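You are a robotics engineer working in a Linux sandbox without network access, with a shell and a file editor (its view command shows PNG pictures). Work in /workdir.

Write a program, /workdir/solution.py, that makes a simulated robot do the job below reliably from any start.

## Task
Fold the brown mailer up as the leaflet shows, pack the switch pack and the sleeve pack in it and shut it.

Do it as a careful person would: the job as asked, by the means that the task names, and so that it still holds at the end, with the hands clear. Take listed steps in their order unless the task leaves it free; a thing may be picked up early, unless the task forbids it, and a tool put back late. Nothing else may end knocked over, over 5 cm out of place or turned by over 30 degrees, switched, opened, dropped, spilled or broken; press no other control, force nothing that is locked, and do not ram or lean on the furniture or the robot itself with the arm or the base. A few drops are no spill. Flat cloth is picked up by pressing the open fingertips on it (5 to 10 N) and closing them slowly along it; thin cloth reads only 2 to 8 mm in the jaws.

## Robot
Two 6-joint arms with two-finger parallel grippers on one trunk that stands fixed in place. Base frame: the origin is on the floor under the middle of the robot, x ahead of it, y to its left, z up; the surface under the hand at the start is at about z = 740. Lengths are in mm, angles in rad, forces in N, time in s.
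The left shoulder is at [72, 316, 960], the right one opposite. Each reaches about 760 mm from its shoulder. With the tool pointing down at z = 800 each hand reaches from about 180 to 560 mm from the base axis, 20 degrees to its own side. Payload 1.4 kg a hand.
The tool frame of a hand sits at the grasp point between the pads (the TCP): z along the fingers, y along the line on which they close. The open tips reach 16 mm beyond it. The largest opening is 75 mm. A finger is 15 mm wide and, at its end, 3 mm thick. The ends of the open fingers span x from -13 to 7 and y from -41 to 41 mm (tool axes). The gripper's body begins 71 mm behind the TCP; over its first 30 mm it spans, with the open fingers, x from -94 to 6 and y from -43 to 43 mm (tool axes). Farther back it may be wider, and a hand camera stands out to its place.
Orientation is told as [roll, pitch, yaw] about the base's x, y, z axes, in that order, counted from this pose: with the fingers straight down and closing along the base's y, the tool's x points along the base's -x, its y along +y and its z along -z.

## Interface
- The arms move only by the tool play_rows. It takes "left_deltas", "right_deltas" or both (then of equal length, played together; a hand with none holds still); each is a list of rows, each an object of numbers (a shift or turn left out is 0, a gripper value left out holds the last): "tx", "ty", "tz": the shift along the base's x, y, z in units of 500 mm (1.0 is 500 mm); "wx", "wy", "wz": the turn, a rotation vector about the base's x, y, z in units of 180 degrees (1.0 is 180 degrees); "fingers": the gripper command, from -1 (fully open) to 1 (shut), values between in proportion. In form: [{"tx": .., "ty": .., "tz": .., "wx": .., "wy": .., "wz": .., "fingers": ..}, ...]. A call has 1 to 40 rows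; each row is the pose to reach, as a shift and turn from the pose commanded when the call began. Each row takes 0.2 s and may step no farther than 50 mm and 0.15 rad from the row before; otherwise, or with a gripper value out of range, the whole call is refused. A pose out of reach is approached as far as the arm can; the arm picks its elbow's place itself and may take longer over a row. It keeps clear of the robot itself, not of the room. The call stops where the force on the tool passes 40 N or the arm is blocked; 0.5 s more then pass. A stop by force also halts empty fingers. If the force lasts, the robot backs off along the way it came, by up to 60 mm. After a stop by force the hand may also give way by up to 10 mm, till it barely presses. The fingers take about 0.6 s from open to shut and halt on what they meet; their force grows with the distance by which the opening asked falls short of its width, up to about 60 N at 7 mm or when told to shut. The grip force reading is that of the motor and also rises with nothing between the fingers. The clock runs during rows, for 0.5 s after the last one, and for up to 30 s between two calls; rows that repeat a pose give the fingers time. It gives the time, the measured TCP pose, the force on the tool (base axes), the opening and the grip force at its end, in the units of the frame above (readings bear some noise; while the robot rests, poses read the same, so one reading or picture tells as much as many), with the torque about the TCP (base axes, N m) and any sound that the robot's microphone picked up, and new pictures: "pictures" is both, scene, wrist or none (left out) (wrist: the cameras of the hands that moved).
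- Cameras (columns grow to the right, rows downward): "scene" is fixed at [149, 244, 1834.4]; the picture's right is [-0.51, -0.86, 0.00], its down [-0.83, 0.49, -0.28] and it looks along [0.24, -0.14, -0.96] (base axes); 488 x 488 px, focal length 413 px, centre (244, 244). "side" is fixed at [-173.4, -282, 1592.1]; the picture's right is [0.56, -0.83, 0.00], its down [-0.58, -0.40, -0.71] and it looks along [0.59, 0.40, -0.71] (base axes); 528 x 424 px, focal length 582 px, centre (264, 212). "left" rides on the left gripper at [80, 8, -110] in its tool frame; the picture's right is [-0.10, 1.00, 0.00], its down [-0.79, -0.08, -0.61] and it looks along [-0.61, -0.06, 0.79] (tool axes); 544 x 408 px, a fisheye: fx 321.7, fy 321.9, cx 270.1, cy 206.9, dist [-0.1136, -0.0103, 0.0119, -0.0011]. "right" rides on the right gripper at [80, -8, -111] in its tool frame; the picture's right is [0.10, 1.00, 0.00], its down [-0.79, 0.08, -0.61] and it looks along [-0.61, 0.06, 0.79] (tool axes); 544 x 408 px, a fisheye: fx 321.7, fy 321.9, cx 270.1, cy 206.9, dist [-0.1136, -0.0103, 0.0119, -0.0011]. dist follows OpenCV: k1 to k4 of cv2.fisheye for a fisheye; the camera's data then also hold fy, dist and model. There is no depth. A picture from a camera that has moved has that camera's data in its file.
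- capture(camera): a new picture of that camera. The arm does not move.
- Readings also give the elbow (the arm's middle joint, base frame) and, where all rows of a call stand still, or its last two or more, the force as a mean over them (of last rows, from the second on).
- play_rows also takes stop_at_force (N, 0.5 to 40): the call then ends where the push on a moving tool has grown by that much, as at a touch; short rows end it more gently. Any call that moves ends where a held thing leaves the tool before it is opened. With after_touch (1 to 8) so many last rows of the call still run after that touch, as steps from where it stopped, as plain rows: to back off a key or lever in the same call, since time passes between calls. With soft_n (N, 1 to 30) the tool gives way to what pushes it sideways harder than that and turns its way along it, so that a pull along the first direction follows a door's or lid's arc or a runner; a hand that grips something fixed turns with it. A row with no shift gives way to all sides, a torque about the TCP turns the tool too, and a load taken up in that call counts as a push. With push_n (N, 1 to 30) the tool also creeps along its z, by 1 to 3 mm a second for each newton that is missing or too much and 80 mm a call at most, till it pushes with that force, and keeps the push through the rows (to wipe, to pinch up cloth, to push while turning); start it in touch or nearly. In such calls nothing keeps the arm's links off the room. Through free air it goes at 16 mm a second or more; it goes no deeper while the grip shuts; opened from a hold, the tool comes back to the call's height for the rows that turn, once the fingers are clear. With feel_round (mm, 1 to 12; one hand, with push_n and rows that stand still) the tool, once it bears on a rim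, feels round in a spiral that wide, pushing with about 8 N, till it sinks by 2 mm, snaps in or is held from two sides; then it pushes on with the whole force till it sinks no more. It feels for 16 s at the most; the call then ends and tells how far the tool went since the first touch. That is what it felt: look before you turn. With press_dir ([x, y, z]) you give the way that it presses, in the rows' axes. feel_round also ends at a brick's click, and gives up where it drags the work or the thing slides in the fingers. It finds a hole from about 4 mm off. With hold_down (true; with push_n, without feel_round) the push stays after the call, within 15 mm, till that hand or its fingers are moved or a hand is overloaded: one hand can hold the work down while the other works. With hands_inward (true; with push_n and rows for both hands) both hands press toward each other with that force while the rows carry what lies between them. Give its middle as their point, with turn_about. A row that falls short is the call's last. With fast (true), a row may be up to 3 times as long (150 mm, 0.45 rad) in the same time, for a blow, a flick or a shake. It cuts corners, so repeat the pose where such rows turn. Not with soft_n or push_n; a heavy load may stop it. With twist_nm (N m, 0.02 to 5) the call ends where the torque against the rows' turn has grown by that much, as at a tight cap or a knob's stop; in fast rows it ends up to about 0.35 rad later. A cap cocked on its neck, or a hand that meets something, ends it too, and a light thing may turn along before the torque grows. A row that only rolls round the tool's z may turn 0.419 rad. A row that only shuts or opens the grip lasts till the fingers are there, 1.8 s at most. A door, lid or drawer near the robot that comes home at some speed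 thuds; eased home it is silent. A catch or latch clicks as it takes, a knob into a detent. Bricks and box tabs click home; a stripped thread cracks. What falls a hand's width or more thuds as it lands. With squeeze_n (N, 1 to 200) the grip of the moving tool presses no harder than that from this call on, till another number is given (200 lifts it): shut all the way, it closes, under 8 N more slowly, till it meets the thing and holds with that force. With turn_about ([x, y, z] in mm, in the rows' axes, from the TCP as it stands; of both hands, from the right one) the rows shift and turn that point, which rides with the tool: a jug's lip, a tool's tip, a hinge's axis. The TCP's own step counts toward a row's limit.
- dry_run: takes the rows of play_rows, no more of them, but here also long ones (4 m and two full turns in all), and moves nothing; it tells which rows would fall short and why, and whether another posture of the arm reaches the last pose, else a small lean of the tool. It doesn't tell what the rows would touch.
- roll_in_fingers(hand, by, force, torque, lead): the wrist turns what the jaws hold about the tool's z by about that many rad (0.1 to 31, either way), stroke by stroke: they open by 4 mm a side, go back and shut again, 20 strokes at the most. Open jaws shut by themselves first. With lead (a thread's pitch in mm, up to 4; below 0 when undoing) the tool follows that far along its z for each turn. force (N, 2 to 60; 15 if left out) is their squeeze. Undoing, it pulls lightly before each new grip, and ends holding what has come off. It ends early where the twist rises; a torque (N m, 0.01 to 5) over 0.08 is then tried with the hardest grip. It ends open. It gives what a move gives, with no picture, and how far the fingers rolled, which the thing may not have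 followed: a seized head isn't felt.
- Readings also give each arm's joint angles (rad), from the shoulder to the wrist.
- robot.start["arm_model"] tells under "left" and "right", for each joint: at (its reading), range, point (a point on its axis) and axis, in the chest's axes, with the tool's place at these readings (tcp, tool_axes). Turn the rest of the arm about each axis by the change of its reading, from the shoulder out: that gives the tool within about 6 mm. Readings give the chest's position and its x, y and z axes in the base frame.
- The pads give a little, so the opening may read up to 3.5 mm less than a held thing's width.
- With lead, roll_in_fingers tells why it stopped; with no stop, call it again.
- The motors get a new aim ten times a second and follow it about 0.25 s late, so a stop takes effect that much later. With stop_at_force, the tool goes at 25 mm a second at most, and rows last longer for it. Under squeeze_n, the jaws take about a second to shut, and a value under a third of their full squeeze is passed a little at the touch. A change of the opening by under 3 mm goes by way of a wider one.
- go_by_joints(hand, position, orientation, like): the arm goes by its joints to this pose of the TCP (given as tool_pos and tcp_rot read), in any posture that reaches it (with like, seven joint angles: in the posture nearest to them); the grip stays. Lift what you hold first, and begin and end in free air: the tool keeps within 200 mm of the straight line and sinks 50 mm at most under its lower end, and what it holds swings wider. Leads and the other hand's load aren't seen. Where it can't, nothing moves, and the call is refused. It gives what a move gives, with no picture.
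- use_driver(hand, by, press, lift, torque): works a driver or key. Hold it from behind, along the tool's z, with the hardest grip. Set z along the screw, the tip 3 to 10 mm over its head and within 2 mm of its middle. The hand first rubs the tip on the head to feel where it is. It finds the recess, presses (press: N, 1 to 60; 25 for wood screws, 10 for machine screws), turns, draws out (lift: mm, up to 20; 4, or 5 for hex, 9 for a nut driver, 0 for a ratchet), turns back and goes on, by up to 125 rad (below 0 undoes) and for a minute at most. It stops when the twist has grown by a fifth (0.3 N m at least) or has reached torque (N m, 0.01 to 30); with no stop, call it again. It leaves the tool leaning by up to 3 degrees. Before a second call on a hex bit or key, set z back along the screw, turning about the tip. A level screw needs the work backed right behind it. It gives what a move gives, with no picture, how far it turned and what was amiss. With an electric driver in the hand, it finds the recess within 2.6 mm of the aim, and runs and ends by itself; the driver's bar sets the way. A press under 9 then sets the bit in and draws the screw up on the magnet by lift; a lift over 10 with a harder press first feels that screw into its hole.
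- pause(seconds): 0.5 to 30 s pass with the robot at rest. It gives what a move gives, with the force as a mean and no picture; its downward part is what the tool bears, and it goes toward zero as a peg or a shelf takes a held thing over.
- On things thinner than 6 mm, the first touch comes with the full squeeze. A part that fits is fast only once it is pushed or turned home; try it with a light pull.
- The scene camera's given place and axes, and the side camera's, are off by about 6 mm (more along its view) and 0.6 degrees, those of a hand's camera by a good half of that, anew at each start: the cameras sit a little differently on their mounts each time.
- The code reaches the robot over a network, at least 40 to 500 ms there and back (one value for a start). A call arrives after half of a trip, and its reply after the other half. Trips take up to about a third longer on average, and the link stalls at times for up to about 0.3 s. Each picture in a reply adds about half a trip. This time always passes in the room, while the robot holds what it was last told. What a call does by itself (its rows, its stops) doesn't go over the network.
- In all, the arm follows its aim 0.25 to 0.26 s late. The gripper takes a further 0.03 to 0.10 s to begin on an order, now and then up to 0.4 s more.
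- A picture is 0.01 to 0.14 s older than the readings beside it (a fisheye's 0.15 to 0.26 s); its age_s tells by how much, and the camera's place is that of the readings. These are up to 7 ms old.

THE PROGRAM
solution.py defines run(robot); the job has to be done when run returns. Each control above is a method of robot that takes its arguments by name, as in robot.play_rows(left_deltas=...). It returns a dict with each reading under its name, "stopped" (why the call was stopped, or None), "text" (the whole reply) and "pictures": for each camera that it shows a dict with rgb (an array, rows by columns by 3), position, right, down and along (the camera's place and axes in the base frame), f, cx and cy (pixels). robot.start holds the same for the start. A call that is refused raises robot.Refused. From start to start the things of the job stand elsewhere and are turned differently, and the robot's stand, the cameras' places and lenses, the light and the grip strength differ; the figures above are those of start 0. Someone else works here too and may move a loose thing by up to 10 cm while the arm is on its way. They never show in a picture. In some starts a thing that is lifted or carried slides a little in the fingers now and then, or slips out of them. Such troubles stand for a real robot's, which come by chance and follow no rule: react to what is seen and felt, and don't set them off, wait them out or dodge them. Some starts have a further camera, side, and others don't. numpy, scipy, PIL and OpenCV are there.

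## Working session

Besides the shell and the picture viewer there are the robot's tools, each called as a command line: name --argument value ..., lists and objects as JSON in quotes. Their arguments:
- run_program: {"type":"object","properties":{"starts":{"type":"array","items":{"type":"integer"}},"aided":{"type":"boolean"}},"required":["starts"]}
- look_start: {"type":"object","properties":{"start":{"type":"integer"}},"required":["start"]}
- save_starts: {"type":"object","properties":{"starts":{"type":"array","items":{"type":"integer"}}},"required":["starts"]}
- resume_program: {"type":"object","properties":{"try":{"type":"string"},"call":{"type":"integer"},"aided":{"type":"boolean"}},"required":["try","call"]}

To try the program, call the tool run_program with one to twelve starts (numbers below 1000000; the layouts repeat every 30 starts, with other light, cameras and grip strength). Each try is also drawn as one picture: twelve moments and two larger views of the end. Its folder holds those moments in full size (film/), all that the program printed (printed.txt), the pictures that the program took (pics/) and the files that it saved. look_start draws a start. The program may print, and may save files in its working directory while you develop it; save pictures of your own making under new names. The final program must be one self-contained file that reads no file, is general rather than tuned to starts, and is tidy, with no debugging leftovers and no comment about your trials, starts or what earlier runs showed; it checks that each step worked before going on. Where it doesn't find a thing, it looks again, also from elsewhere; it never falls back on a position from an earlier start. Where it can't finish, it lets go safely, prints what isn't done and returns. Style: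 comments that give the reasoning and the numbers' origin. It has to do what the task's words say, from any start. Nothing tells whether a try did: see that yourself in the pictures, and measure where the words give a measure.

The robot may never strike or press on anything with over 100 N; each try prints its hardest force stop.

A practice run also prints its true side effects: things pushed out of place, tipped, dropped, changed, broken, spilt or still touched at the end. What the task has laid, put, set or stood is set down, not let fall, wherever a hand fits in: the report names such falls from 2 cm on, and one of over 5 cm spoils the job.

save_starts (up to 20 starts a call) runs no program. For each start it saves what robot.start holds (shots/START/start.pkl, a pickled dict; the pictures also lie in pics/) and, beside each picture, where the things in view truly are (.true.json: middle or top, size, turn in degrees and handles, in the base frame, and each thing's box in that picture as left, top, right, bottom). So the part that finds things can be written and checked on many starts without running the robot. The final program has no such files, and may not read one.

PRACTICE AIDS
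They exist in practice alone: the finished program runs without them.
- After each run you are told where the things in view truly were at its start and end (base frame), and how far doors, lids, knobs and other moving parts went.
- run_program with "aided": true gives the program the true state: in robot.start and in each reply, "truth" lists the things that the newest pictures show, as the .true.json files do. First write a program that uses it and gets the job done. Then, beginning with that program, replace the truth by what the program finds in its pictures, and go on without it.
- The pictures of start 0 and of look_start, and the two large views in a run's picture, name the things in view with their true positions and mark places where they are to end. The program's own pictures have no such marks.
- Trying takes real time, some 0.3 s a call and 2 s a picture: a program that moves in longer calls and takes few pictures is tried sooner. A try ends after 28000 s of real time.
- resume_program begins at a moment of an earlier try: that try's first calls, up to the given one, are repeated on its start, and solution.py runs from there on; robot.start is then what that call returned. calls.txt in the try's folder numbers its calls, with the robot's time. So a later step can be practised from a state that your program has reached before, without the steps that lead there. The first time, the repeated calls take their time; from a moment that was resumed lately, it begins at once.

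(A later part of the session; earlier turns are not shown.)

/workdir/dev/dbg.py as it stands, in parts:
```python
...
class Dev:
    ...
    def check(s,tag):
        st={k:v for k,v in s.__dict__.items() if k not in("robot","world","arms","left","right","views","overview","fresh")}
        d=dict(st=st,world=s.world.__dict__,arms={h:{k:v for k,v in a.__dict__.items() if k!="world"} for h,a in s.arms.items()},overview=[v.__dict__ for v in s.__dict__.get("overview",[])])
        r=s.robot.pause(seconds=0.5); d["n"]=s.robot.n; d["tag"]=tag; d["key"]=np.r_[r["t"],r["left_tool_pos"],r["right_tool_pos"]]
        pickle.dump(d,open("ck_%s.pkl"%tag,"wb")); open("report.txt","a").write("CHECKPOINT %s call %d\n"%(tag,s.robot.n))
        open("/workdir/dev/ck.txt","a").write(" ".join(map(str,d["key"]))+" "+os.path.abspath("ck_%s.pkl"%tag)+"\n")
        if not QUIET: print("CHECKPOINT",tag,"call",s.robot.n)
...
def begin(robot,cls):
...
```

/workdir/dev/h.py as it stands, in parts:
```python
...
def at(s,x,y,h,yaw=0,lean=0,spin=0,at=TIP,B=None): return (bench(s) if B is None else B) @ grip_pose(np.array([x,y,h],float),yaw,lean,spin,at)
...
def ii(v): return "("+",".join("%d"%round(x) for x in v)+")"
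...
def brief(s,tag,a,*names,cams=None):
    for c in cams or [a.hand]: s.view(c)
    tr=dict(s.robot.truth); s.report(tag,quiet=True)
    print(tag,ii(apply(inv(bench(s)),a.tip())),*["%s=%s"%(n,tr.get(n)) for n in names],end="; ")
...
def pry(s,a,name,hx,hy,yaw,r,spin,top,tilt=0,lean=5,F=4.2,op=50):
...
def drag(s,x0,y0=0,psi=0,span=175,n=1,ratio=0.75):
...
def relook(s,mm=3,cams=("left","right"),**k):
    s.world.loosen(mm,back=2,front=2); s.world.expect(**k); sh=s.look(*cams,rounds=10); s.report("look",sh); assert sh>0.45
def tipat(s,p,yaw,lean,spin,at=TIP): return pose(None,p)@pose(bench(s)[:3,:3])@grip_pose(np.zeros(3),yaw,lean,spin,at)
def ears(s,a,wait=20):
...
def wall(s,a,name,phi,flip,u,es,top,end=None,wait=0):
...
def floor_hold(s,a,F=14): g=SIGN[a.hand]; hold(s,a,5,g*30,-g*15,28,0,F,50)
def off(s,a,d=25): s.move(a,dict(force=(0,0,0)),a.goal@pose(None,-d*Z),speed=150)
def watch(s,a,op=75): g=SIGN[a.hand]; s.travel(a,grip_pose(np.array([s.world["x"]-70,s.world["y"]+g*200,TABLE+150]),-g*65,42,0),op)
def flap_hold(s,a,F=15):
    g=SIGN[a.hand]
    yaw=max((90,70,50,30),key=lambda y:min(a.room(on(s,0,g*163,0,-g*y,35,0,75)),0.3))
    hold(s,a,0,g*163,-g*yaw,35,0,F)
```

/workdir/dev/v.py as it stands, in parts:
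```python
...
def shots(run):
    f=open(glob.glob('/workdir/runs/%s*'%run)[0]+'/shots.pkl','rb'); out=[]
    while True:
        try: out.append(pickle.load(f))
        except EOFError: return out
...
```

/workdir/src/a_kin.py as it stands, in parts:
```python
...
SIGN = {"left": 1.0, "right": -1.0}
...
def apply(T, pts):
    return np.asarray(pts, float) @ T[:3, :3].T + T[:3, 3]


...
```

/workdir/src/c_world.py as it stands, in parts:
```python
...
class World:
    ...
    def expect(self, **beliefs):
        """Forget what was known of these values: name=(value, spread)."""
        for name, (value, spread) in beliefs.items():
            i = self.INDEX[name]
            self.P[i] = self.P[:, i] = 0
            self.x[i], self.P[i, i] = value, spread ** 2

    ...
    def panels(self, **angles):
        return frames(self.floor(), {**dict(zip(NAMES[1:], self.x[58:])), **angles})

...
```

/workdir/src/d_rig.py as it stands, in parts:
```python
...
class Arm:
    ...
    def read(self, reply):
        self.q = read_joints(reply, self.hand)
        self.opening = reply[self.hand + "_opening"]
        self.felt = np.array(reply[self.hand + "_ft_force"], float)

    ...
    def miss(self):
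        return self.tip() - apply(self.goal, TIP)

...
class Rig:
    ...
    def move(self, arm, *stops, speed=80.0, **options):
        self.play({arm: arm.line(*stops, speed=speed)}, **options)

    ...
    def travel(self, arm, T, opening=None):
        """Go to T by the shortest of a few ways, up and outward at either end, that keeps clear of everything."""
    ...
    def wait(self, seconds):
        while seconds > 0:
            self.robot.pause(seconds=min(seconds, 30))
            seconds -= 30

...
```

```bash
cd /workdir; cat dev/dbg.py dev/h.py dev/e11.py
```

```text
import pickle, os, traceback, glob, copy
np.set_printoptions(precision=1, suppress=True, linewidth=200)
SHORT={"front wall":"front","back wall":"back","lid":"lid","tuck flap":"tuck"}
for _a,_b in (("left","L"),("right","R")):
    for _c,_d in (("front ear","fear"),("back ear","bear"),("lid wing","wing"),("outer wall","outer"),("wall top","top"),("inner wall","inner")): SHORT[_a+" "+_c]=_d+_b
class Logged:
    def __init__(s, robot):
        s._r = robot; s.start = robot.start; s.Refused = robot.Refused; s.n=0; s.truth={}; s.t=0
    def __getattr__(s, n):
        if n.startswith("_"): raise AttributeError(n)
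        f = getattr(s._r, n)
        def g(**k):
            r = f(**k); s.n+=1; s.t=r.get("t",s.t)
            for l in r["text"].split("\n"):
                if l and not l.startswith(('t:','left_','right_','chest','truth','taken','stops so')) and 'joints allow' not in l and n!="capture": print("   #",s.n,l[:160])
            if r.get("pictures"):
                for t in r.get("truth",[]):
                    if t["name"][13:] in SHORT: s.truth[SHORT[t["name"][13:]]]=t["now"]
                    if t["name"]=="brown mailer": s.truth["M"]=(*map(int,t["centre"]),int(t["yaw"]),int(t["tilt"]))
                    if t["name"].endswith("pack"): s.__dict__.setdefault("packs",{})[t["name"]]=t
            return r
        return g
class Dev:
    shots=0
    def view(s,name):
        v=super().view(name); s.__dict__.setdefault("fresh",[]).append(v); return v
    def _send(s,steps,options):
        q0={a:a.q.copy() for a in steps[0]}
        try: return super()._send(steps,options)
        finally:
            for a in steps[0]:
                g=s.world.true_joints(a.hand,a.goal); n=s.world.true_joints(a.hand,a.now())
                if g is None or n is None: continue
                f=lambda v:" ".join("%6.2f"%x for x in v)
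                open("joints.txt","a").write("%3d %s %2d | mv %s | strain %s | lag %s | short %s | F %s | felt %s | miss %s | q %s\n"%(s.robot.n,a.hand[0],len(steps),f(deg(a.q-q0[a])),f(deg(a.strain())),f(a.lag),f(deg(g-n)),f(a.force),f(a.felt),f(a.miss()),f(a.q)))
    def report(s,tag,*a,quiet=False):
        w=s.world; tr=s.robot.truth
        line="%d t%d %s %s | %.1f %.1f %.1f %s"%(s.robot.n,s.robot.t,tag," ".join("%.2f"%x if isinstance(x,float) else str(x) for x in a),w["x"],w["y"],w["yaw"]," ".join("%s=%.0f"%(n,w[n]) for n in NAMES[1:] if abs(w[n])>2))
        if tr: line+=" || "+" ".join("%s=%s"%(k,v if k=="M" or abs(v)<5 else round(v)) for k,v in sorted(tr.items()) if k=="M" or abs(v)>=1)
        open("report.txt","a").write(line+"\n")
        if not quiet and tag!="cal" and not QUIET: print(line)
        vs=[]
        for v in s.__dict__.get("fresh",[]):
            u=copy.copy(v); u.soft=None; vs.append(u.__dict__)
        pickle.dump(dict(n=s.robot.n,tag=tag,views=vs,world=dict(w.__dict__),truth=dict(tr),arms={h:(a.now(),a.opening,a.q) for h,a in s.arms.items()}),open("shots.pkl","ab"))
        s.fresh=[]; s.__dict__.setdefault('last',{}).update(tr); s.robot.truth={}
    def peek(s,tag,*cams):
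        for c in cams: s.view(c)
        G=s.world.ground()
        s.report(tag,*["%s%s f%s"%(h[0],apply(inv(G),a.tip()).round().astype(int),(a.felt@G[:3,:3]).round().astype(int)) for h,a in s.arms.items() if a.tip()[2]<900])
    def check(s,tag):
        st={k:v for k,v in s.__dict__.items() if k not in("robot","world","arms","left","right","views","overview","fresh")}
        d=dict(st=st,world=s.world.__dict__,arms={h:{k:v for k,v in a.__dict__.items() if k!="world"} for h,a in s.arms.items()},overview=[v.__dict__ for v in s.__dict__.get("overview",[])])
        r=s.robot.pause(seconds=0.5); d["n"]=s.robot.n; d["tag"]=tag; d["key"]=np.r_[r["t"],r["left_tool_pos"],r["right_tool_pos"]]
        pickle.dump(d,open("ck_%s.pkl"%tag,"wb")); open("report.txt","a").write("CHECKPOINT %s call %d\n"%(tag,s.robot.n))
        open("/workdir/dev/ck.txt","a").write(" ".join(map(str,d["key"]))+" "+os.path.abspath("ck_%s.pkl"%tag)+"\n")
        if not QUIET: print("CHECKPOINT",tag,"call",s.robot.n)
QUIET=False
def begin(robot,cls):
    robot=Logged(robot); C=type("D",(Dev,cls),{}); r=robot.start
    if r["t"]==0: return C(robot),None
    key=np.r_[r["t"],r["left_tool_pos"],r["right_tool_pos"]]
    e,_,f=min((np.abs(np.array(l.split()[:7],float)-key).sum(),-i,l.split()[7]) for i,l in enumerate(open("/workdir/dev/ck.txt")))
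    d=pickle.load(open(f,"rb")); print("resumed",f,"mismatch %.1f"%e)
    s=C.__new__(C); s.things={}; s.__dict__.update(d["st"]); s.robot=robot; robot.n=d["n"]; s.world=World(); s.world.__dict__.update(d["world"]); s.arms={}
    for h in HANDS:
        a=Arm.__new__(Arm); a.__dict__.update(d["arms"][h]); a.world=s.world; a.read(r); s.arms[h]=a
    s.left,s.right=s.arms.values(); s.overview=[]
    for v in d["overview"]: u=View.__new__(View); u.__dict__.update(v); s.overview.append(u)
    return s,d["tag"]
def bench(s): return s.world.ground() @ pose(turn(Z,90))
def at(s,x,y,h,yaw=0,lean=0,spin=0,at=TIP,B=None): return (bench(s) if B is None else B) @ grip_pose(np.array([x,y,h],float),yaw,lean,spin,at)
def fb(s,*f): return bench(s)[:3,:3]@np.array(f,float)
def show(s,tag,*cams):
    for c in cams: s.view(c)
    G=bench(s)
    s.report(tag,*["%s%s f%s"%(h[0],ii(apply(inv(G),a.tip())),ii(a.felt@G[:3,:3])) for h,a in s.arms.items() if a.tip()[2]<900 and (h in cams or not set(cams)&set(HANDS))])
def ii(v): return "("+",".join("%d"%round(x) for x in v)+")"
def low_corner(R,opening=0,d=-Z):
    c=np.array([(x,y*(opening/2+2),16) for x in (-5,6) for y in (1,-1)]); h=c@R.T@d
    return c[h>h.max()-0.3].mean(0)
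def on(s,x,y,h,yaw=0,lean=0,spin=0,opening=0,B=None):
    return at(s,x,y,h,yaw,lean,spin,low_corner(grip_pose(np.zeros(3),yaw,lean,spin)[:3,:3],opening),B)
def shift(T,*d): return pose(None,np.array(d,float).ravel())@T
def brief(s,tag,a,*names,cams=None):
    for c in cams or [a.hand]: s.view(c)
    tr=dict(s.robot.truth); s.report(tag,quiet=True)
    print(tag,ii(apply(inv(bench(s)),a.tip())),*["%s=%s"%(n,tr.get(n)) for n in names],end="; ")
def hold(s,a,x,y,yaw,lean,spin,F=15,op=75,up=25):
    H=lambda h:on(s,x,y,h,yaw,lean,spin,op)
    s.travel(a,H(up),op); s.move(a,dict(to=H(12),speed=120),H(3),dict(force=(0,0,-F)),speed=35)
def lift(s,a,*d): s.move(a,dict(force=(0,0,0)),shift(a.goal,fb(s,*d)),speed=150)
def put(s,p,R,op=None,at=TIP): return bench(s)@pose(R,np.array(p,float)-R@(at if op is None else low_corner(R,op)))
def ori(yaw,lean,spin): return grip_pose(np.zeros(3),yaw,lean,spin)[:3,:3]
def pry(s,a,name,hx,hy,yaw,r,spin,top,tilt=0,lean=5,F=4.2,op=50):
    d=turn(Z,yaw)@X; H=np.array([hx,hy,0.]); O=turn(np.cross(Z,d),-lean)@turn(d,tilt)@ori(yaw,0,spin)
    def A(t,r=r,F=F,T=0.3,**k):
        c,n=np.cos(rad(t)),np.sin(rad(t)); out=-c*d+n*Z; e=rad(max(t-22,0))
        return dict(to=put(s,H+r*out-1.5*d,O,op),force=fb(s,*(F*(d*np.cos(e)-Z*np.sin(e))+T*(n*d+c*Z))),**k)
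    s.travel(a,A(25,r+14)["to"],op)
    for k in range(4):
        s.move(a,A(20,r+14,0,0),A(0,r+5,0,0),A(0,r+5,0,-2.5),A(0,r,4,-2.5),A(0,T=-1.5,rows=3),*[A(t) for t in np.arange(4,top+1,4)],speed=80)
        brief(s,"pry",a,name); s.move(a,A(top-8,r+14,0,0)); brief(s,"off",a,name,"M")
        if s.last[name]>(30 if 'ear' in name else 8): return
    raise Trouble("pry")
def twist(s,arm,wall,a,e,phi,flip=1,u=112,r=38,out=0,off=0,M=None):
    g=1 if wall=="back" else -1; sg=SIGN[arm.hand]; ear=("bear" if g>0 else "fear")+arm.hand[0].upper()
    F=frames(s.world.floor() if M is None else M,{wall:a,ear:e})
    z=np.array([sg*np.cos(rad(phi)),-g*np.sin(rad(phi)),0]); O=np.c_[np.cross(Z,z),Z,z]
    if O[1,0]*g*flip>0: O=O*[-1,-1,1]
    return F[ear]@pose(O,np.array([-sg*u,g*(56.5+r),0])-O@TIP-out*z+off*Z)
def drag(s,x0,y0=0,psi=0,span=175,n=1,ratio=0.75):
    L,R=s.left,s.right; w=s.world; G=pose(turn(Z,psi),(x0,y0,TABLE))
    for k in range(n):
        B=bench(s); down={}; go={}
        for a in (L,R):
            g=SIGN[a.hand]; p=apply(B,(0,g*span,3)); d=(apply(G,(0,g*span,3))-p)/ratio
            T=grip_pose(p+Z,-g*60,20,g*10); F=3.3*unit(d)-5*Z
            s.travel(a,shift(T,0,0,20),0); go[a]=(T,d,F)
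        s.play({a:a.line(dict(to=T,speed=35),dict(force=-5*Z),dict(force=F),dict(to=shift(T,d),force=F,rows=10),dict(force=F,rows=2),dict(force=-3*Z,rows=2),speed=200) for a,(T,d,F) in go.items()})
        s.play({a:a.line(a.goal@pose(None,-60*Z),speed=150) for a in (L,R)})
        w.expect(x=(x0,12),y=(y0,12),yaw=(psi-90,5))
        s.report("look",s.look("scene",rounds=10),s.look("left","right",rounds=10))
def relook(s,mm=3,cams=("left","right"),**k):
    s.world.loosen(mm,back=2,front=2); s.world.expect(**k); sh=s.look(*cams,rounds=10); s.report("look",sh); assert sh>0.45
def tipat(s,p,yaw,lean,spin,at=TIP): return pose(None,p)@pose(bench(s)[:3,:3])@grip_pose(np.zeros(3),yaw,lean,spin,at)
def ears(s,a,wait=20):
    g=SIGN[a.hand]; t=a.hand[0].upper(); w=s.world
    for ear,k,o0,o1 in (("bear"+t,1,(-85,50,90),(-20,48,35)),("fear"+t,-1,(-75,32,-25),(-75,32,-25))):
        def P(e,u=125,off=6):
            o=np.array(o0)+np.clip((e-20)/80,0,1)*(np.array(o1)-o0)
            return tipat(s,apply(w.panels(**{ear:e})[ear],(-g*u,k*90,-off)),g*o[0],o[1],g*o[2])
        e0=w[ear]; s.travel(a,P(e0,172,26),0); s.move(a,P(e0,127,26),*[P(e) for e in np.linspace(e0,150,12)],dict(rows=2),speed=70); brief(s,ear,a,ear,"M"); s.wait(wait)
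        s.move(a,*[P(e) for e in (120,95,70)],P(60,130,20),speed=100); w.expect(**{ear:(80,6)})
    relook(s,1)
def wall(s,a,name,phi,flip,u,es,top,end=None,wait=0):
    w=s.world; o=s.left if a is s.right else s.right; ear=name[0]+"ear"+a.hand[0].upper(); t0=w[name]
    M0=w.floor(); M1=pose(turn(Z,end[2]-90),(*end[:2],M0[2,3])) if end else M0
    E=lambda t:np.interp(t,(0,45,90,147),es); W=lambda t,**kw:twist(s,a,name,t,E(t),phi,flip,u,M=between(M0,M1,min(t/45,1)),**kw)
    s.travel(a,W(t0,out=50),44 if end else 30); s.move(a,W(t0),speed=50); brief(s,"in",a,ear,"M")
    s.move(a,dict(open=0,rows=3),dict(rows=2)); assert a.opening>1
    if end: off(s,o); watch(s,o)
    s.move(a,*[dict(to=W(t),force=(0,0,-min(9,2+t/12))) for t in np.linspace(t0,top,14)]); brief(s,name+"%d"%top,a,name,"M",cams=["side",o.hand])
    assert a.opening>1; s.wait(wait); t1=92 if wait else 60
    s.move(a,*[dict(to=W(t),force=(0,0,-(t-t1+10)/8)) for t in np.linspace(top,t1,10)]); s.move(a,dict(open=30,rows=3),W(t1,out=45),speed=60)
    if end: w.expect(x=(end[0],10),y=(end[1],10),yaw=(end[2]-90,6))
    w.loosen(3,wingL=8,wingR=8); w.expect(**{name:(t1-6,4),ear:(15 if end else 0,10)})
    s.report("look",s.look("scene",rounds=10),s.look("left","right",rounds=10))
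def flap(s,a):
    g=SIGN[a.hand]; t=a.hand[0].upper(); w=s.world
    pry(s,a,"top"+t,0,g*157.6,-g*90,63,g*90,72); relook(s,1,**{"top"+t:(22,5),"inner"+t:(1,2),"outer"+t:(0,2)})
    P=lambda y,h:at(s,0,g*y,h,-g*90,60,g*90); A=lambda r,t:P(93.2+r*np.cos(rad(t))+3*np.sin(rad(t)),1.5+r*np.sin(rad(t)))
    s.travel(a,P(245,15),0); s.move(a,P(235,5),P(205,5),speed=60); brief(s,"under",a,"inner"+t,"outer"+t)
    s.move(a,A(110,15),A(105,30),A(85,48),A(55,70),A(50,88),A(50,105),dict(rows=2),speed=80); brief(s,"up"+t,a,"inner"+t,"outer"+t,"fear"+t,"M",cams=["side",a.hand])
    s.move(a,A(55,75),A(90,45),A(150,33),speed=100)
    relook(s,1,**{"top"+t:(22,5),"inner"+t:(1,2),"outer"+t:(50,6)})
def floor_hold(s,a,F=14): g=SIGN[a.hand]; hold(s,a,5,g*30,-g*15,28,0,F,50)
def off(s,a,d=25): s.move(a,dict(force=(0,0,0)),a.goal@pose(None,-d*Z),speed=150)
def watch(s,a,op=75): g=SIGN[a.hand]; s.travel(a,grip_pose(np.array([s.world["x"]-70,s.world["y"]+g*200,TABLE+150]),-g*65,42,0),op)
def flap_hold(s,a,F=15):
    g=SIGN[a.hand]
    yaw=max((90,70,50,30),key=lambda y:min(a.room(on(s,0,g*163,0,-g*y,35,0,75)),0.3))
    hold(s,a,0,g*163,-g*yaw,35,0,F)
QUIET=True
def run(robot):
    s,tag=begin(robot,Setup)
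    L,R=s.left,s.right; w=s.world
    if tag=="back":
        w.expect(wingL=(-17,3),bearR=(-8,3))
        drag(s,430,15,18); flap_hold(s,L,18); relook(s,2)
        pry(s,R,"fearR",-82,-90,90,52.3,-90,72); relook(s,1,fearR=(38,8))
        wall(s,R,"front",40,-1,112,(42,35,0,-22),105,(435,0,6)); s.check("front1"); tag="front1"
    if tag=="front1":
        flap_hold(s,R,16); relook(s,2)
        wall(s,L,"front",36,1,120,(10,8,0,-22),150,wait=50); s.check("front"); tag="front"
    if tag=="front":
        ears(s,L)
        flap_hold(s,L,14); off(s,R); ears(s,R); s.check("ears"); tag="ears"
    if tag=="ears":
        flap(s,R); floor_hold(s,R); off(s,L); flap(s,L); s.check("flaps")
```

```bash
cd /workdir; cat src/e_setup.py dev/q.py dev/v.py dev/r.sh dev/mk.sh; ls runs | tail -5; df -h . | tail -1
```

```text
class Setup(Rig):
    def rest_pose(self, arm):
        s = SIGN[arm.hand]
        return grip_pose((300, s * 400, 920), s * 10, 15)

    def park(self, *arms, opening=None):
        self.play({arm: arm.swing(self.rest_pose(arm), opening) for arm in arms or self.arms.values()})

    def find_mailer(self):
        self.park(opening=75)
        self.views = [self.view(name) for name in self.fixed]
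        score, *place = find_blank(self.views[0], self.views[0].T)
        if score < 0.6:
            raise Trouble("the flat mailer is not to be seen")
        self.world["x"], self.world["y"], self.world["yaw"] = place
        self.world.fit(self.views[:1], rounds=10)
        self.overview = self.views

    def seat_camera(self, arm):
        """Find how the hand's camera sits on its mount from where it sees the two open fingertips."""
        view, mount = self.view(arm.hand), self.given_mount[arm.hand]
        tips = finger_tips(view, mount, 75)
        if tips is None:
            return False
        model = [(5, s * 38.5, 15.5) for s in (1, -1)]
        fit = optimize.least_squares(lambda d: (view.project(mount @ pose(None, d), model) - tips).ravel(), np.zeros(3))
        if abs(fit.fun).max() > 2 or abs(fit.x).max() > 16:
            return False
        self.world.mount[arm.hand] = mount @ pose(None, fit.x)
        self.views = [view]
        return True

    def calibrate(self, arm):
        s, world = SIGN[arm.hand], self.world
        middle = apply(world.ground(), (0, 45, 0))
        away = middle - (60, 300 * s, TABLE)
        bearing = deg(np.arctan2(away[1], away[0]))
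        seated = False
        for back, height, yaw, lean, spin in ((20, 110, 0, 15, 0), (30, 70, 0, 10, 70), (0, 60, -50, 40, 30),
                                              (-40, 60, 0, 45, 0), (20, 60, 45, 35, -50), (60, 50, 0, 0, -75)):
            for more in range(0, 40, 4):
                T = grip_pose(middle - (back + more) * unit(away) + height * Z, bearing + s * yaw, lean + more, s * spin)
                if arm.room(T) > 0.2:
                    break
            self.swing(arm, T, 0 if seated else 75)
            if seated:
                share = self.look(arm.hand, rounds=10)
            elif self.seat_camera(arm):
                seated, share = True, world.fit(self.views, rounds=12)
            else:
                continue
            self.report("cal", share)
        if not seated:
            raise Trouble(f"the {arm.hand} hand's camera does not show its fingertips")
        arm.goal = arm.now()
        self.park(arm)
"""offline queries: from q import *"""
import glob
for _f in sorted(glob.glob('/workdir/src/*.py')): exec(open(_f).read())
from scipy.spatial import ConvexHull
np.set_printoptions(precision=2,suppress=True,linewidth=200)
B=pose(None,(415,0,TABLE))
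def setB(x,y=0,yaw=0): B[:]=pose(turn(Z,yaw),(x,y,TABLE))
def P(x,y,h,yaw=0,lean=0,spin=0,at=TIP): return B@grip_pose(np.array([x,y,h],float),yaw,lean,spin,np.array(at,float))
_g=np.stack(np.meshgrid(np.arange(-224,224,2.),np.arange(-118,284,2.)),-1).reshape(-1,2); _l=panel_at(_g)
def card(**ang):
    for k in list(ang):
        if k+"L" in NAMES: ang.setdefault(k+"L",ang[k]); ang.setdefault(k+"R",ang[k])
    return frames(B@pose(turn(Z,-90),(0,0,HALF)),ang)
def sdist(solids,pts):
    return np.array([(pts@(e:=ConvexHull(s).equations)[:,:3].T+e[:,3]).max(1).min() for s in solids])
PART=["f+"]*5+["f-"]*5+["body","wrist","stalk","cam","upper","fore","w1","w2"]
def solids(hand,T,op):
    q=joints_for(hand,T); return list(apply(T,hand_solids(op)))+([] if q is None else arm_solids(chain(hand,q)))
def rm(hand,T):
    q=joints_for(hand,T)
    return -9 if q is None else round(float(min((q-LIMITS[:,0]).min(),(LIMITS[:,1]-q).min())),2)
def _pts(S): return np.concatenate([(s[:,None,None]*t[:,None]+s[None,:,None]*(1-t[:,None])).reshape(-1,3) for s in S for t in [np.linspace(0,.5,6)]])
def clr(hand,T,op=0,lim=15,**ang):
    S=solids(hand,T,op); F=card(**ang); out=["room %s"%rm(hand,T)]
    for i,n in enumerate(NAMES):
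        d=sdist(S,apply(F[n],np.c_[_g[_l==i],np.zeros((_l==i).sum())]))-HALF
        if d.min()<lim: out.append("%s:%s%d=%.0f"%(n,PART[d.argmin()],d.argmin()%5,d.min()))
    z=np.array([s[:,2].min()-TABLE for s in S]); z[[0,5]]=99
    if z.min()<lim: out.append("table:%s=%.0f"%(PART[z.argmin()],z.min()))
    p=_pts(S[:14]+S[16:]); d=np.maximum(p[:,0]-160,np.maximum(830-p[:,2],p[:,2]-900)).min()
    if d<40: out.append("slab=%.0f"%d)
    return " ".join(out)
def hh(TL,opL,TR,opR):
    a,b=solids("left",TL,opL),solids("right",TR,opR); d,e=sdist(a,_pts(b)),sdist(b,_pts(a))
    return "%s/%s %.0f"%(PART[d.argmin()],PART[e.argmin()],min(d.min(),e.min()))
def draw(hands,out='/workdir/dev/a.png',sc=1.0,**ang):
    ims=[]; F=card(**ang)
    for A,o in (([[0,-1,0],[-1,0,0]],(250,200)),([[0,-1,0],[0,0,-1]],(250,330)),([[1,0,0],[0,0,-1]],(220,330))):
        im=np.full((int(360*sc),int(500*sc),3),255,np.uint8); pr=lambda p:((apply(inv(B),p)@np.array(A).T+o)*sc).astype(np.int32)
        for n in NAMES: cv2.polylines(im,[pr(apply(F[n],[(*p,0) for p in PANELS[n][3]]))],True,(30,90,160),1,cv2.LINE_AA)
        for h,T,op in hands:
            for s in solids(h,T,op): cv2.polylines(im,[cv2.convexHull(pr(s))],True,(200,60,0) if h=="left" else (0,140,0),1,cv2.LINE_AA)
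        ims.append(im)
    cv2.imwrite(out,np.hstack(ims))
# fast clearance: card points against the hand's solids in the tool frame
_g5=np.stack(np.meshgrid(np.arange(-224,224,6.),np.arange(-118,284,6.)),-1).reshape(-1,2); _l5=panel_at(_g5)
PT={n:np.r_[np.c_[_g5[_l5==i],np.zeros((_l5==i).sum())],RIM_AT[RIM_PANEL==i]] for i,n in enumerate(NAMES)}
import functools
@functools.lru_cache(None)
def _planes(op):
    out=[]
    for s in hand_solids(op):
        e=np.unique(ConvexHull(s).equations.round(4),axis=0); out.append(np.r_[e,np.repeat(e[:1],10-len(e),0)])
    return np.array(out)
_ARM=[(2,(-40,280),(-40,40),(20,100)),(3,(-35,108),(-38,38),(-35,100)),(4,(-32,70),(-32,32),(-32,40))]
def fast(hand,T,op,F,skip=()):
    """room(rad), card clearance, table clearance, slab clearance"""
    q=joints_for(hand,T)
    if q is None: return -9,-99,-99,-99,""
    room=min((q-LIMITS[:,0]).min(),(LIMITS[:,1]-q).min()); E=_planes(op); Ti=inv(T); best=(99,""); links=chain(hand,q)
    for n in NAMES:
        W=apply(F[n],PT[n]); p=apply(Ti,W)
        k=(abs(p[:,1])<80)&(p[:,2]<40)&(abs(p[:,0])<135)
        if k.any():
            d=(np.einsum("spj,nj->spn",E[:,:,:3],p[k])+E[:,:,3:]).max(1).min(1)-HALF
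            if n in skip: d[[0,1,5,6]]=99
            best=min(best,(d.min(),n+":"+PART[d.argmin()]+str(d.argmin()%5)))
        if W[:,2].max()>TABLE+70:
            for j,*b in _ARM:
                b=np.array(b); p=apply(inv(links[j]),W); best=min(best,(np.maximum(b[:,0]-p,p-b[:,1]).max(1).min(),n+":arm%d"%j))
    S=np.array(list(apply(T,hand_solids(op)))+arm_solids(links)[2:])
    z=S[:,:,2].min(1)-TABLE; z[[0,5]]=99
    p=_pts(S[10:]); sl=np.maximum(p[:,0]-160,np.maximum(830-p[:,2],p[:,2]-900)).min()
    return room,best[0],z.min(),sl,best[1]
def tw(wall,a,e,phi,flip=1,u=100,r=26,out=0,off=0,side="L",**ang):
    g=1 if wall=="back" else -1; ear=("bear" if g>0 else "fear")+side; sg=1 if side=="L" else -1
    F=card(**{**ang,wall:a,ear:e})
    z=np.array([sg*np.cos(rad(phi)),-g*np.sin(rad(phi)),0]); O=np.c_[np.cross(Z,z),Z,z]
    if O[1,0]*g*flip>0: O=O*[-1,-1,1]
    return pose(None,F[wall][:3,:3]@(-out*z+off*Z))@F[ear]@pose(O,np.array([-sg*u,g*(56.5+r),0])-O@TIP),F,(ear,wall)
_W=World()
def mkarm(hand):
    a=Arm.__new__(Arm); a.hand=hand; a.world=_W; return a
def other(hand,T,op): return np.unique((crust(solids(hand,T,op))/8).round(),axis=0)*8
def best(hand,samples,op,grid,oth=None,n=3,at=TIP):
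    """samples: (world point, frames, skip)"""
    out=[]; A=mkarm(hand)
    for g in grid:
        w=(99,"")
        for k,(p,F,skip) in enumerate(samples):
            T=pose(None,p)@pose(B[:3,:3])@grip_pose(np.zeros(3),*g,at=np.array(at,float))
            if rm(hand,T)<0.15: w=(-99,"room"); break
            r=fast(hand,T,op,F,skip); w=min(w,(r[1],r[4]+"@%d"%k),(r[2],"table"),(r[3]-10,"slab"),(r[0]*100-10,"room"))
            if oth is not None: w=min(w,(A.clearance(T,op,oth)-15,"arm@%d"%k))
            if w[0]<-10: break
        out.append((round(w[0]),g,w[1]))
    return sorted(out,reverse=True)[:n]
import itertools
def grid(*a): return list(itertools.product(*a))
"""v.py RUN cols scale [crop=x0,y0,x1,y1] [m] tag:cam ...  -> dev/a.png ; m = overlay model"""
import sys,pickle; sys.path.insert(0,'/workdir/dev')
from q import *
def shots(run):
    f=open(glob.glob('/workdir/runs/%s*'%run)[0]+'/shots.pkl','rb'); out=[]
    while True:
        try: out.append(pickle.load(f))
        except EOFError: return out
def mkview(d):
    v=View.__new__(View); v.__dict__.update(d); v.soft=cv2.GaussianBlur(v.rgb.astype(np.float32),(0,0),0.7); return v
def mkworld(s):
    w=World(); w.__dict__.update({k:(v.copy() if hasattr(v,'copy') else v) for k,v in s['world'].items()}); return w
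def paint(v,w,sc,crop=None,model=True,label=""):
    im=cv2.resize(v.rgb[...,::-1],None,fx=sc,fy=sc,interpolation=cv2.INTER_CUBIC if sc>1 else cv2.INTER_AREA)
    if model:
        F=w.panels()
        for n in NAMES:
            o=np.array(PANELS[n][3],float); o=np.concatenate([np.linspace(a,b,6) for a,b in zip(o,np.roll(o,-1,0))])
            cv2.polylines(im,[((v.project(v.T,apply(F[n],np.c_[o,np.zeros(len(o))]))+.5)*sc*8).astype(np.int32)],True,(0,255,255),1,cv2.LINE_AA,3)
    if crop is None and v.name not in HANDS:
        c=v.project(v.T,apply(w.floor(),(0,30,40))); r=210*v.f[0]/np.linalg.norm(v.T[:3,3]-w.floor()[:3,3])
        k=408/(2*r); im=cv2.warpAffine(im,np.array([[k,0,(272-c[0]*k)*sc],[0,k,(204-c[1]*k)*sc]]),(int(544*sc),int(408*sc)),flags=cv2.INTER_CUBIC)
    elif crop: im=im[int(crop[1]*sc):int(crop[3]*sc),int(crop[0]*sc):int(crop[2]*sc)].copy()
    cv2.putText(im,label,(3,12),0,0.45,(255,255,255),1,cv2.LINE_AA); return im
def sheet(ims,cols):
    h,w=max(i.shape[0] for i in ims),max(i.shape[1] for i in ims); S=np.zeros((h*-(-len(ims)//cols),w*cols,3),np.uint8)
    for k,i in enumerate(ims): S[k//cols*h:k//cols*h+i.shape[0],k%cols*w:k%cols*w+i.shape[1]]=i
    cv2.imwrite('/workdir/dev/a.png',S)
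if __name__=="__main__":
    S=shots(sys.argv[1]); crop=None; model=False; ims=[]
    for a in sys.argv[4:]:
        if a=="m": model=not model
        elif a.startswith("crop="): crop=eval(a[5:] or "None")
        else:
            t,c=a.split(":"); s,d=[(s,d) for s in S if t in (s['tag'],str(s['n'])) for d in s['views'] if d['name'].startswith(c)][-1]
            ims.append(paint(mkview(d),mkworld(s),float(sys.argv[3]),crop,model,a))
    sheet(ims,int(sys.argv[2]))
#!/bin/bash
tail -n ${2:-30} /workdir/runs/$1*/report.txt | sed -E 's/ [a-zA-Z]+=-?[0-2]\.[0-9]//g; s/fear/f/g; s/bear/b/g; s/outer/o/g; s/inner/i/g; s/ top/ t/g; s/wing/w/g; s/, /,/g' | cut -c1-230
#!/bin/bash
cd /workdir; cat src/*.py dev/dbg.py "$@" > solution.py; python3 -m py_compile solution.py
049_start26
050_start26
051_start26
052_start26
053_start26
/dev/vda        252G  3.1G   79G   4% /
```

View /workdir/start0/pics/000_side.png

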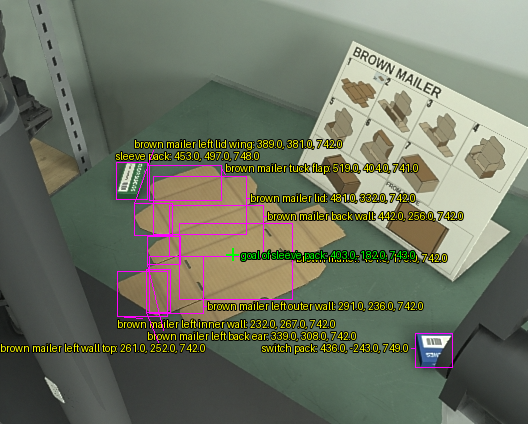

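```bash
cd /workdir; bash dev/r.sh 053 8; cd dev; python3 v.py 053 2 0.9 bearL:l fearL:l look:l look:r
```

```text
134 t279 look 0.72 | 430.5 3.9 -82.4 front=53 back=79 fR=15 bR=-9 bL=7 wL=-17 || M=(429,11,742,-82,0) back=79 bR=-8 fR=16 front=52 wL=-16
137 t284 in  | 430.5 3.9 -82.4 front=53 back=79 fR=15 bR=-9 bL=7 wL=-17 || M=(429,11,742,-82,0) bL=5 bR=-8 fR=16 front=52
141 t293 front150  | 430.5 3.9 -82.4 front=53 back=79 fR=15 bR=-9 bL=7 wL=-17 || M=(430,10,742,-82,1) bL=5 bR=-8 fL=-19 fR=-14 front=145 wL=-16
148 t351 look 0.95 0.63 | 430.6 4.1 -82.5 front=89 back=79 fR=15 bR=-9 fL=-7 bL=6 wL=-16 || M=(430,11,742,-82,0) bL=5 bR=-8 fL=-7 fR=-4.5 wL=-16
CHECKPOINT front call 149
152 t366 bL  | 430.6 4.1 -82.5 front=89 back=79 fR=15 bR=-9 fL=-7 bL=6 wL=-16 || M=(430,11,742,-82,0) back=75 bL=122 bR=-8 fL=-7 fR=-4.4 front=88 wL=-16
157 t401 fL  | 430.6 4.1 -82.5 front=89 back=79 fR=15 bR=-9 fL=-7 bL=80 wL=-16 || M=(431,11,742,-82,0) bL=74 bR=-8 fR=-4.4 front=100
161 t424 look 0.51 | 431.7 4.8 -83.3 front=89 back=74 fR=15 bR=-8 fL=80 bL=72 wL=-16 || M=(436,12,742,-84,0) bL=74 bR=-8 fL=6 fR=-4.4 front=96
```

View /workdir/dev/a.png

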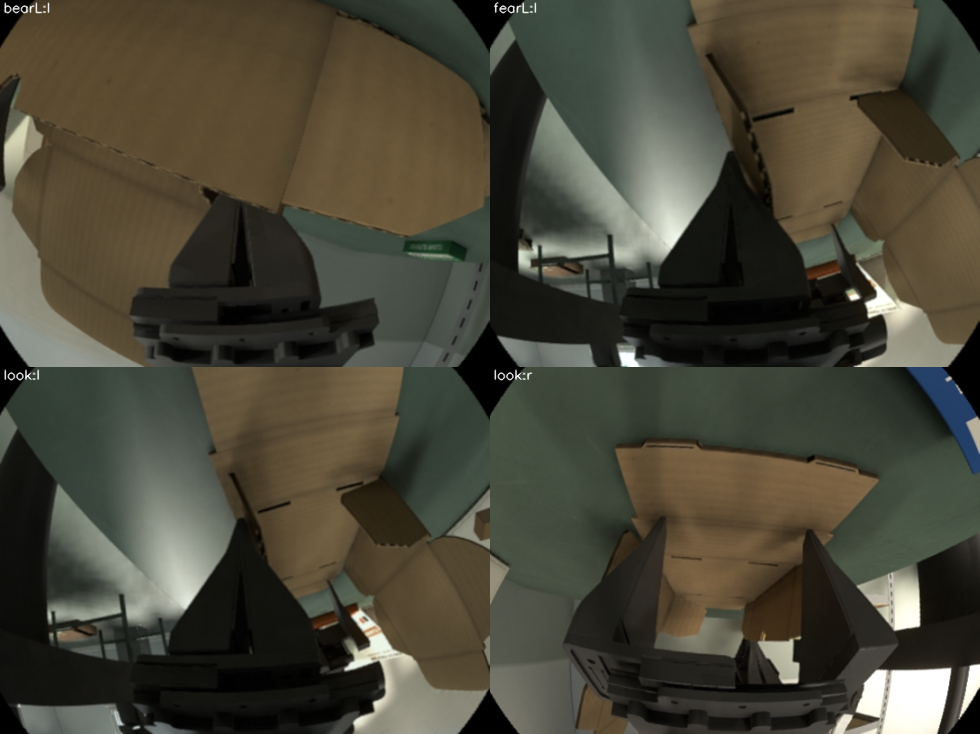

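```bash
cd /workdir/dev; cat > /tmp/a.py <<'E'
from v import *
for s in shots("053")[-5:]: print(s['n'],s['tag'],{k:v for k,v in s['truth'].items() if k[-1]=='L' or k in('front','back')})
E
python3 - < /tmp/a.py; grep -E "^15[3-9] l" ../runs/053*/joints.txt | cut -d'|' -f1,6,7,8; python3 v.py 053 2 0.9 m fearL:l look:l; cat ../runs/053*/calls.txt | sed -n 150,162p | cut -c1-150
```

```text
141 front150 {'fearL': -18.6, 'outerL': 1.0, 'topL': -0.6, 'innerL': 0.9, 'bearL': 5.2, 'front': 144.7, 'wingL': -16.5}
148 look {'fearL': -6.8, 'topL': -0.6, 'innerL': 0.9, 'outerL': 0.8, 'bearL': 5.1, 'wingL': -16.4}
152 bearL {'bearL': 122.5, 'outerL': 0.6, 'back': 74.6, 'topL': -0.6, 'fearL': -6.9, 'wingL': -16.4, 'front': 87.6}
157 fearL {'fearL': 2.2, 'outerL': 0.0, 'front': 100.3, 'topL': 0.9, 'bearL': 73.7, 'innerL': 0.8}
161 look {'fearL': 6.3, 'outerL': 0.0, 'topL': 0.9, 'innerL': 0.8, 'bearL': 73.7, 'front': 95.9}
154 l  7 | F   0.00   0.00   0.00 | felt  -3.00   0.30  -0.30 | miss  -4.57   5.34  -3.55 
155 l 35 | F   0.00   0.00   0.00 | felt  -0.90   0.90   1.00 | miss  -6.23   3.89  -3.93 
156 l 19 | F   0.00   0.00   0.00 | felt  -0.90   1.30   0.10 | miss -25.05  15.62 -14.52 
159 l  5 | F   0.00   0.00   0.00 | felt   1.90  -3.10  -1.20 | miss -10.94   1.18  -4.65 
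150 360.3 s play_rows
151 366.0 s play_rows
152 366.1 s capture
153 386.9 s pause
154 389.1 s play_rows
155 397.3 s play_rows
156 401.7 s play_rows
157 401.9 s capture
158 422.6 s pause
159 424.3 s play_rows
160 424.4 s capture
161 424.6 s capture
162 427.4 s play_rows
```

```bash
cd /workdir
python3 - <<'E'
s=open('/workdir/dev/h.py').read()
i=s.index("def ears("); j=s.index("def wall(")
s=s[:i]+'''def ears(s,a,wait=15):
    g=SIGN[a.hand]; t=a.hand[0].upper(); w=s.world
    for ear,k,o0,o1 in (("bear"+t,1,(-85,50,90),(-20,48,35)),("fear"+t,-1,(-55,32,60),(-75,30,60))):
        def P(e,u=126,off=5):
            o=np.array(o0)+np.clip((e-20)/80,0,1)*(np.array(o1)-o0)
            return tipat(s,apply(w.panels(**{ear:e})[ear],(-g*u,k*82,-off)),g*o[0],o[1],g*o[2])
        e0=w[ear]; s.travel(a,P(e0,172,26),0); s.move(a,P(e0,127,26),*[dict(to=P(e),force=0.8*w.panels(**{ear:e})[ear][:3,2]) for e in np.linspace(e0,150,12)],dict(rows=2,force=0.8*w.panels(**{ear:140})[ear][:3,2]),speed=70); brief(s,ear,a,ear,"M"); print(ii(a.miss())); s.wait(wait)
        s.move(a,*[P(e) for e in (120,95,70)],P(60,130,20),speed=100); w.expect(**{ear:(80,6)})
    watch(s,a); relook(s,1)
'''+s[j:]
open('/workdir/dev/h.py','w').write(s)
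E
cat > dev/e12.py <<'E'
QUIET=True
def run(robot):
    s,tag=begin(robot,Setup)
    L,R=s.left,s.right; w=s.world
    if tag=="front":
        w.expect(fearR=(-4,3)); off(s,R); drag(s,400,5,0); flap_hold(s,R,14); watch(s,L); relook(s,2); s.check("e0"); tag="e0"
    if tag=="e0":
        ears(s,L)
        floor_hold(s,L); off(s,R); ears(s,R); s.check("ears"); tag="ears"
    if tag=="ears":
        pry(s,R,"topR",0,-157.6,90,63,-90,72); relook(s,1,topR=(22,5),innerR=(1,2),outerR=(0,2)); s.check("pried")
E
bash dev/mk.sh dev/h.py dev/e12.py
```

```text
(no output)
```

resume_program --try "runs/053_start26" --call 149 --aided true

```text
start 26: the program ran to its end; ended at 520 s after 52 calls; force stops 1, the hardest at 40 N; side effects: sm box is still touched; picture: runs/054_start26/film.png
truly, at the start (base frame, mm): brown mailer middle [392.0, 27.0, 742.0], turned -76.0 degrees; switch pack middle [404.0, -317.0, 749.0], turned -107.0 degrees; brown mailer inside top [395.0, 28.0, 743.0], turned -76.0 degrees; sleeve pack middle [565.0, 377.0, 748.0], turned 3.0 degrees; brown mailer right front ear middle [336.0, -105.0, 742.0], turned to -0.0 degrees (shut 90.0, open 0.0); brown mailer right outer wall middle [421.0, -93.0, 742.0], turned to -0.0 degrees (shut 90.0, open 0.0); brown mailer right wall top middle [429.0, -126.0, 742.0], turned to -0.0 degrees (shut 90.0, open 0.0); brown mailer right inner wall middle [437.0, -158.0, 742.0], turned to -0.0 degrees (shut 90.0, open 0.0); brown mailer front wall middle [307.0, 7.0, 742.0], turned to -0.0 degrees (shut 90.0, open 0.0); brown mailer right back ear middle [502.0, -64.0, 742.0], turned to -0.0 degrees (shut 90.0, open 0.0); brown mailer back wall middle [476.0, 48.0, 742.0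], turned to -0.0 degrees (shut 90.0, open 0.0); brown mailer left front ear middle [281.0, 119.0, 742.0], turned to -0.0 degrees (shut 90.0, open 0.0); brown mailer left inner wall middle [346.0, 213.0, 742.0], turned to -0.0 degrees (shut 90.0, open 0.0); brown mailer left outer wall middle [362.0, 148.0, 742.0], turned to -0.0 degrees (shut 90.0, open 0.0); brown mailer right lid wing middle [584.0, -33.0, 742.0], turned to -0.0 degrees (shut 90.0, open 0.0); brown mailer left wall top middle [354.0, 181.0, 742.0], turned to -0.0 degrees (shut 90.0, open 0.0)
truly, at the end (base frame, mm): brown mailer middle [409.0, 8.0, 741.0], turned -91.0 degrees; switch pack middle [404.0, -317.0, 749.0], turned -107.0 degrees; brown mailer inside top [413.0, 8.0, 743.0], turned -91.0 degrees; sleeve pack middle [565.0, 377.0, 748.0], turned 3.0 degrees; brown mailer right inner wall middle [408.0, -179.0, 757.0], turned to 5.2 degrees (shut 90.0, open 0.0); brown mailer front wall middle [346.0, 9.0, 771.0], turned to 77.6 degrees (shut 90.0, open 0.0); brown mailer left back ear middle [452.0, 102.0, 777.0], turned to 81.4 degrees (shut 90.0, open 0.0); brown mailer back wall middle [476.0, 8.0, 771.0], turned to 71.7 degrees (shut 90.0, open 0.0); brown mailer right wall top middle [408.0, -149.0, 743.0], turned to 21.0 degrees (shut 90.0, open 0.0); brown mailer left outer wall middle [411.0, 132.0, 742.0], turned to 0.0 degrees (shut 90.0, open 0.0); brown mailer right outer wall middle [408.0, -116.0, 741.0], turned to 0.0 degrees (shut 90.0, open 0.0); brown mailer right back ear middle [451.0, -82.0, 777.0], turned to 88.8 degrees (shut 90.0, open 0.0); brown mailer left front ear middle [350.0, 124.0, 770.0], turned to 4.4 degrees (shut 90.0, open 0.0); brown mailer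 right front ear middle [370.0, -80.0, 775.0], turned to 92.1 degrees (shut 90.0, open 0.0); brown mailer right lid wing middle [502.0, -97.0, 852.0], turned to -0.1 degrees (shut 90.0, open 0.0); brown mailer left wall top middle [411.0, 166.0, 742.0], turned to 1.0 degrees (shut 90.0, open 0.0)
truly, parts that move: brown mailer right front ear turns from 90 (shut) to 0 (open) degrees: -0 at the start, -26.4 to 153.9 on the way, 92.1 at the end; brown mailer right outer wall turns from 90 (shut) to 0 (open) degrees: -0 at the start, -6.8 to 1.8 on the way, 0 at the end; brown mailer right wall top turns from 90 (shut) to 0 (open) degrees: -0 at the start, -0.7 to 49.2 on the way, 21 at the end; brown mailer right inner wall turns from 90 (shut) to 0 (open) degrees: -0 at the start, -0 to 19 on the way, 5.2 at the end; brown mailer front wall turns from 90 (shut) to 0 (open) degrees: -0 at the start, -0 to 146.6 on the way, 77.6 at the end; brown mailer right back ear turns from 90 (shut) to 0 (open) degrees: -0 at the start, -8.1 to 148.8 on the way, 88.8 at the end; brown mailer back wall turns from 90 (shut) to 0 (open) degrees: -0 at the start, -0 to 83.2 on the way, 71.7 at the end; brown mailer left front ear turns from 90 (shut) to 0 (open) degrees: -0 at the start, -21.5 to 5.5 on the way, 4.4 at the end
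resumed /workdir/runs/053_start26/ck_front.pkl mismatch 0.5
bearL (36,68,28) bearL=136.0 M=(402, 9, 742, -89, 0); (-4,7,-3)
fearL (-49,68,22) fearL=1.3 M=(408, 8, 742, -90, 0); (-13,6,-6)
bearR (46,-64,33) bearR=147.6 M=(409, 8, 741, -91, 0); (3,-3,0)
fearR (-38,-64,26) fearR=153.1 M=(409, 8, 741, -91, 0); (-2,-3,-3)
pry (0,-156,58) topR=49.2; off (0,-169,67) topR=21.0 M=(409, 8, 741, -91, 0);
```

```bash
cd /workdir; bash dev/r.sh 054 14 | cut -c1-200; cd dev; python3 v.py 054 2 0.9 fearL:l fearR:r
```

```text
157 t368 look 0.96 0.91 | 403.3 2.8 -89.0 front=87 back=79 fR=-4 bR=-8 fL=-7 bL=6 wL=-17 || M=(402,9,742,-89,0) bL=5 bR=-8 fL=-7 fR=-4.4 wL=-16
162 t378 look 0.79 | 403.3 2.0 -89.0 front=86 back=79 fR=-4 bR=-8 fL=-7 bL=6 wL=-17 || M=(402,9,742,-89,0) back=78 bR=-8 fL=-7 fR=-4.4 front=87
CHECKPOINT e0 call 163
166 t390 bL  | 403.3 2.0 -89.0 front=86 back=79 fR=-4 bR=-8 fL=-7 bL=6 wL=-17 || M=(402,9,742,-89,0) back=72 bL=136 bR=-8 fL=-7 fR=-4.4 front=87 wL=-16
171 t414 fL  | 403.3 2.0 -89.0 front=86 back=79 fR=-4 bR=-8 fL=-7 bL=80 wL=-17 || M=(408,8,742,-90,0) back=73 bL=82 bR=-8 fR=-4.1 front=124
176 t436 look 0.77 | 408.2 1.4 -91.0 front=86 back=73 fR=-4 bR=-8 fL=80 bL=76 wL=-17 || M=(409,8,742,-91,0) back=73 bR=-8 fL=4.5 fR=-4.1 front=88
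182 t459 bR  | 408.2 1.4 -91.0 front=86 back=73 fR=-4 bR=-8 fL=80 bL=76 wL=-17 || M=(409,8,741,-91,0) back=73 bL=81 bR=148 fL=4.5 fR=-4.1 front=88
187 t484 fR  | 408.2 1.4 -91.0 front=86 back=73 fR=-4 bR=80 fL=80 bL=76 wL=-17 || M=(409,8,741,-91,0) back=73 bL=81 bR=89 fL=4.5 fR=153 front=79
192 t505 look 0.81 | 409.8 2.1 -90.9 front=86 back=73 fR=81 bR=87 fL=80 bL=76 wL=-17 || M=(409,8,741,-91,0) back=73 bL=81 bR=89 fL=4.4 fR=92 front=78 wL=-16
CHECKPOINT ears call 193
196 t516 pry  | 409.8 2.1 -90.9 front=86 back=73 fR=81 bR=87 fL=80 bL=76 wL=-17 || M=(409,8,741,-91,0) back=72 bL=81 bR=89 fL=4.4 fR=92 front=78 iR=19 tR=49
198 t518 off  | 409.8 2.1 -90.9 front=86 back=73 fR=81 bR=87 fL=80 bL=76 wL=-17 || M=(409,8,741,-91,0) back=72 bL=81 bR=89 fL=4.4 fR=92 front=78 iR=5 tR=21
200 t518 look 0.67 | 410.2 1.8 -90.7 front=84 back=71 fR=83 bR=87 tR=23 fL=80 bL=76 wL=-17 || M=(409,8,741,-91,0) back=72 bL=81 bR=89 fL=4.4 fR=92 front=78 iR=5 tR=21
CHECKPOINT pried call 201
```

View /workdir/dev/a.png

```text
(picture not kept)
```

```bash
cd /workdir; cat > dev/e10.py <<'E'
QUIET=True
def run(robot):
    s,tag=begin(robot,Setup)
    L,R=s.left,s.right; w=s.world; a=L; g=1; ear="fearL"
    def P(e,u=126,off=5): return tipat(s,apply(w.panels(**{ear:e})[ear],(-g*u,-82,-off)),-55,32,60)
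    for k in range(2):
        s.travel(a,P(-7,127,26),0)
        for e in (-7,5,15,25,40):
            s.move(a,P(e),speed=40); brief(s,"e%d_%d"%(k,e),a,ear,"front","outerL"); print()
        s.move(a,P(-7,127,26))
        if k==0:
            s.travel(a,at(s,0,163,30,-60,20,10),0); s.move(a,at(s,0,163,3,-60,20,10),dict(force=(0,0,-6)),dict(force=(0,0,-6)),at(s,0,163,30,-60,20,10),speed=40)
E
bash dev/mk.sh dev/h.py dev/e10.py
```

```text
(no output)
```

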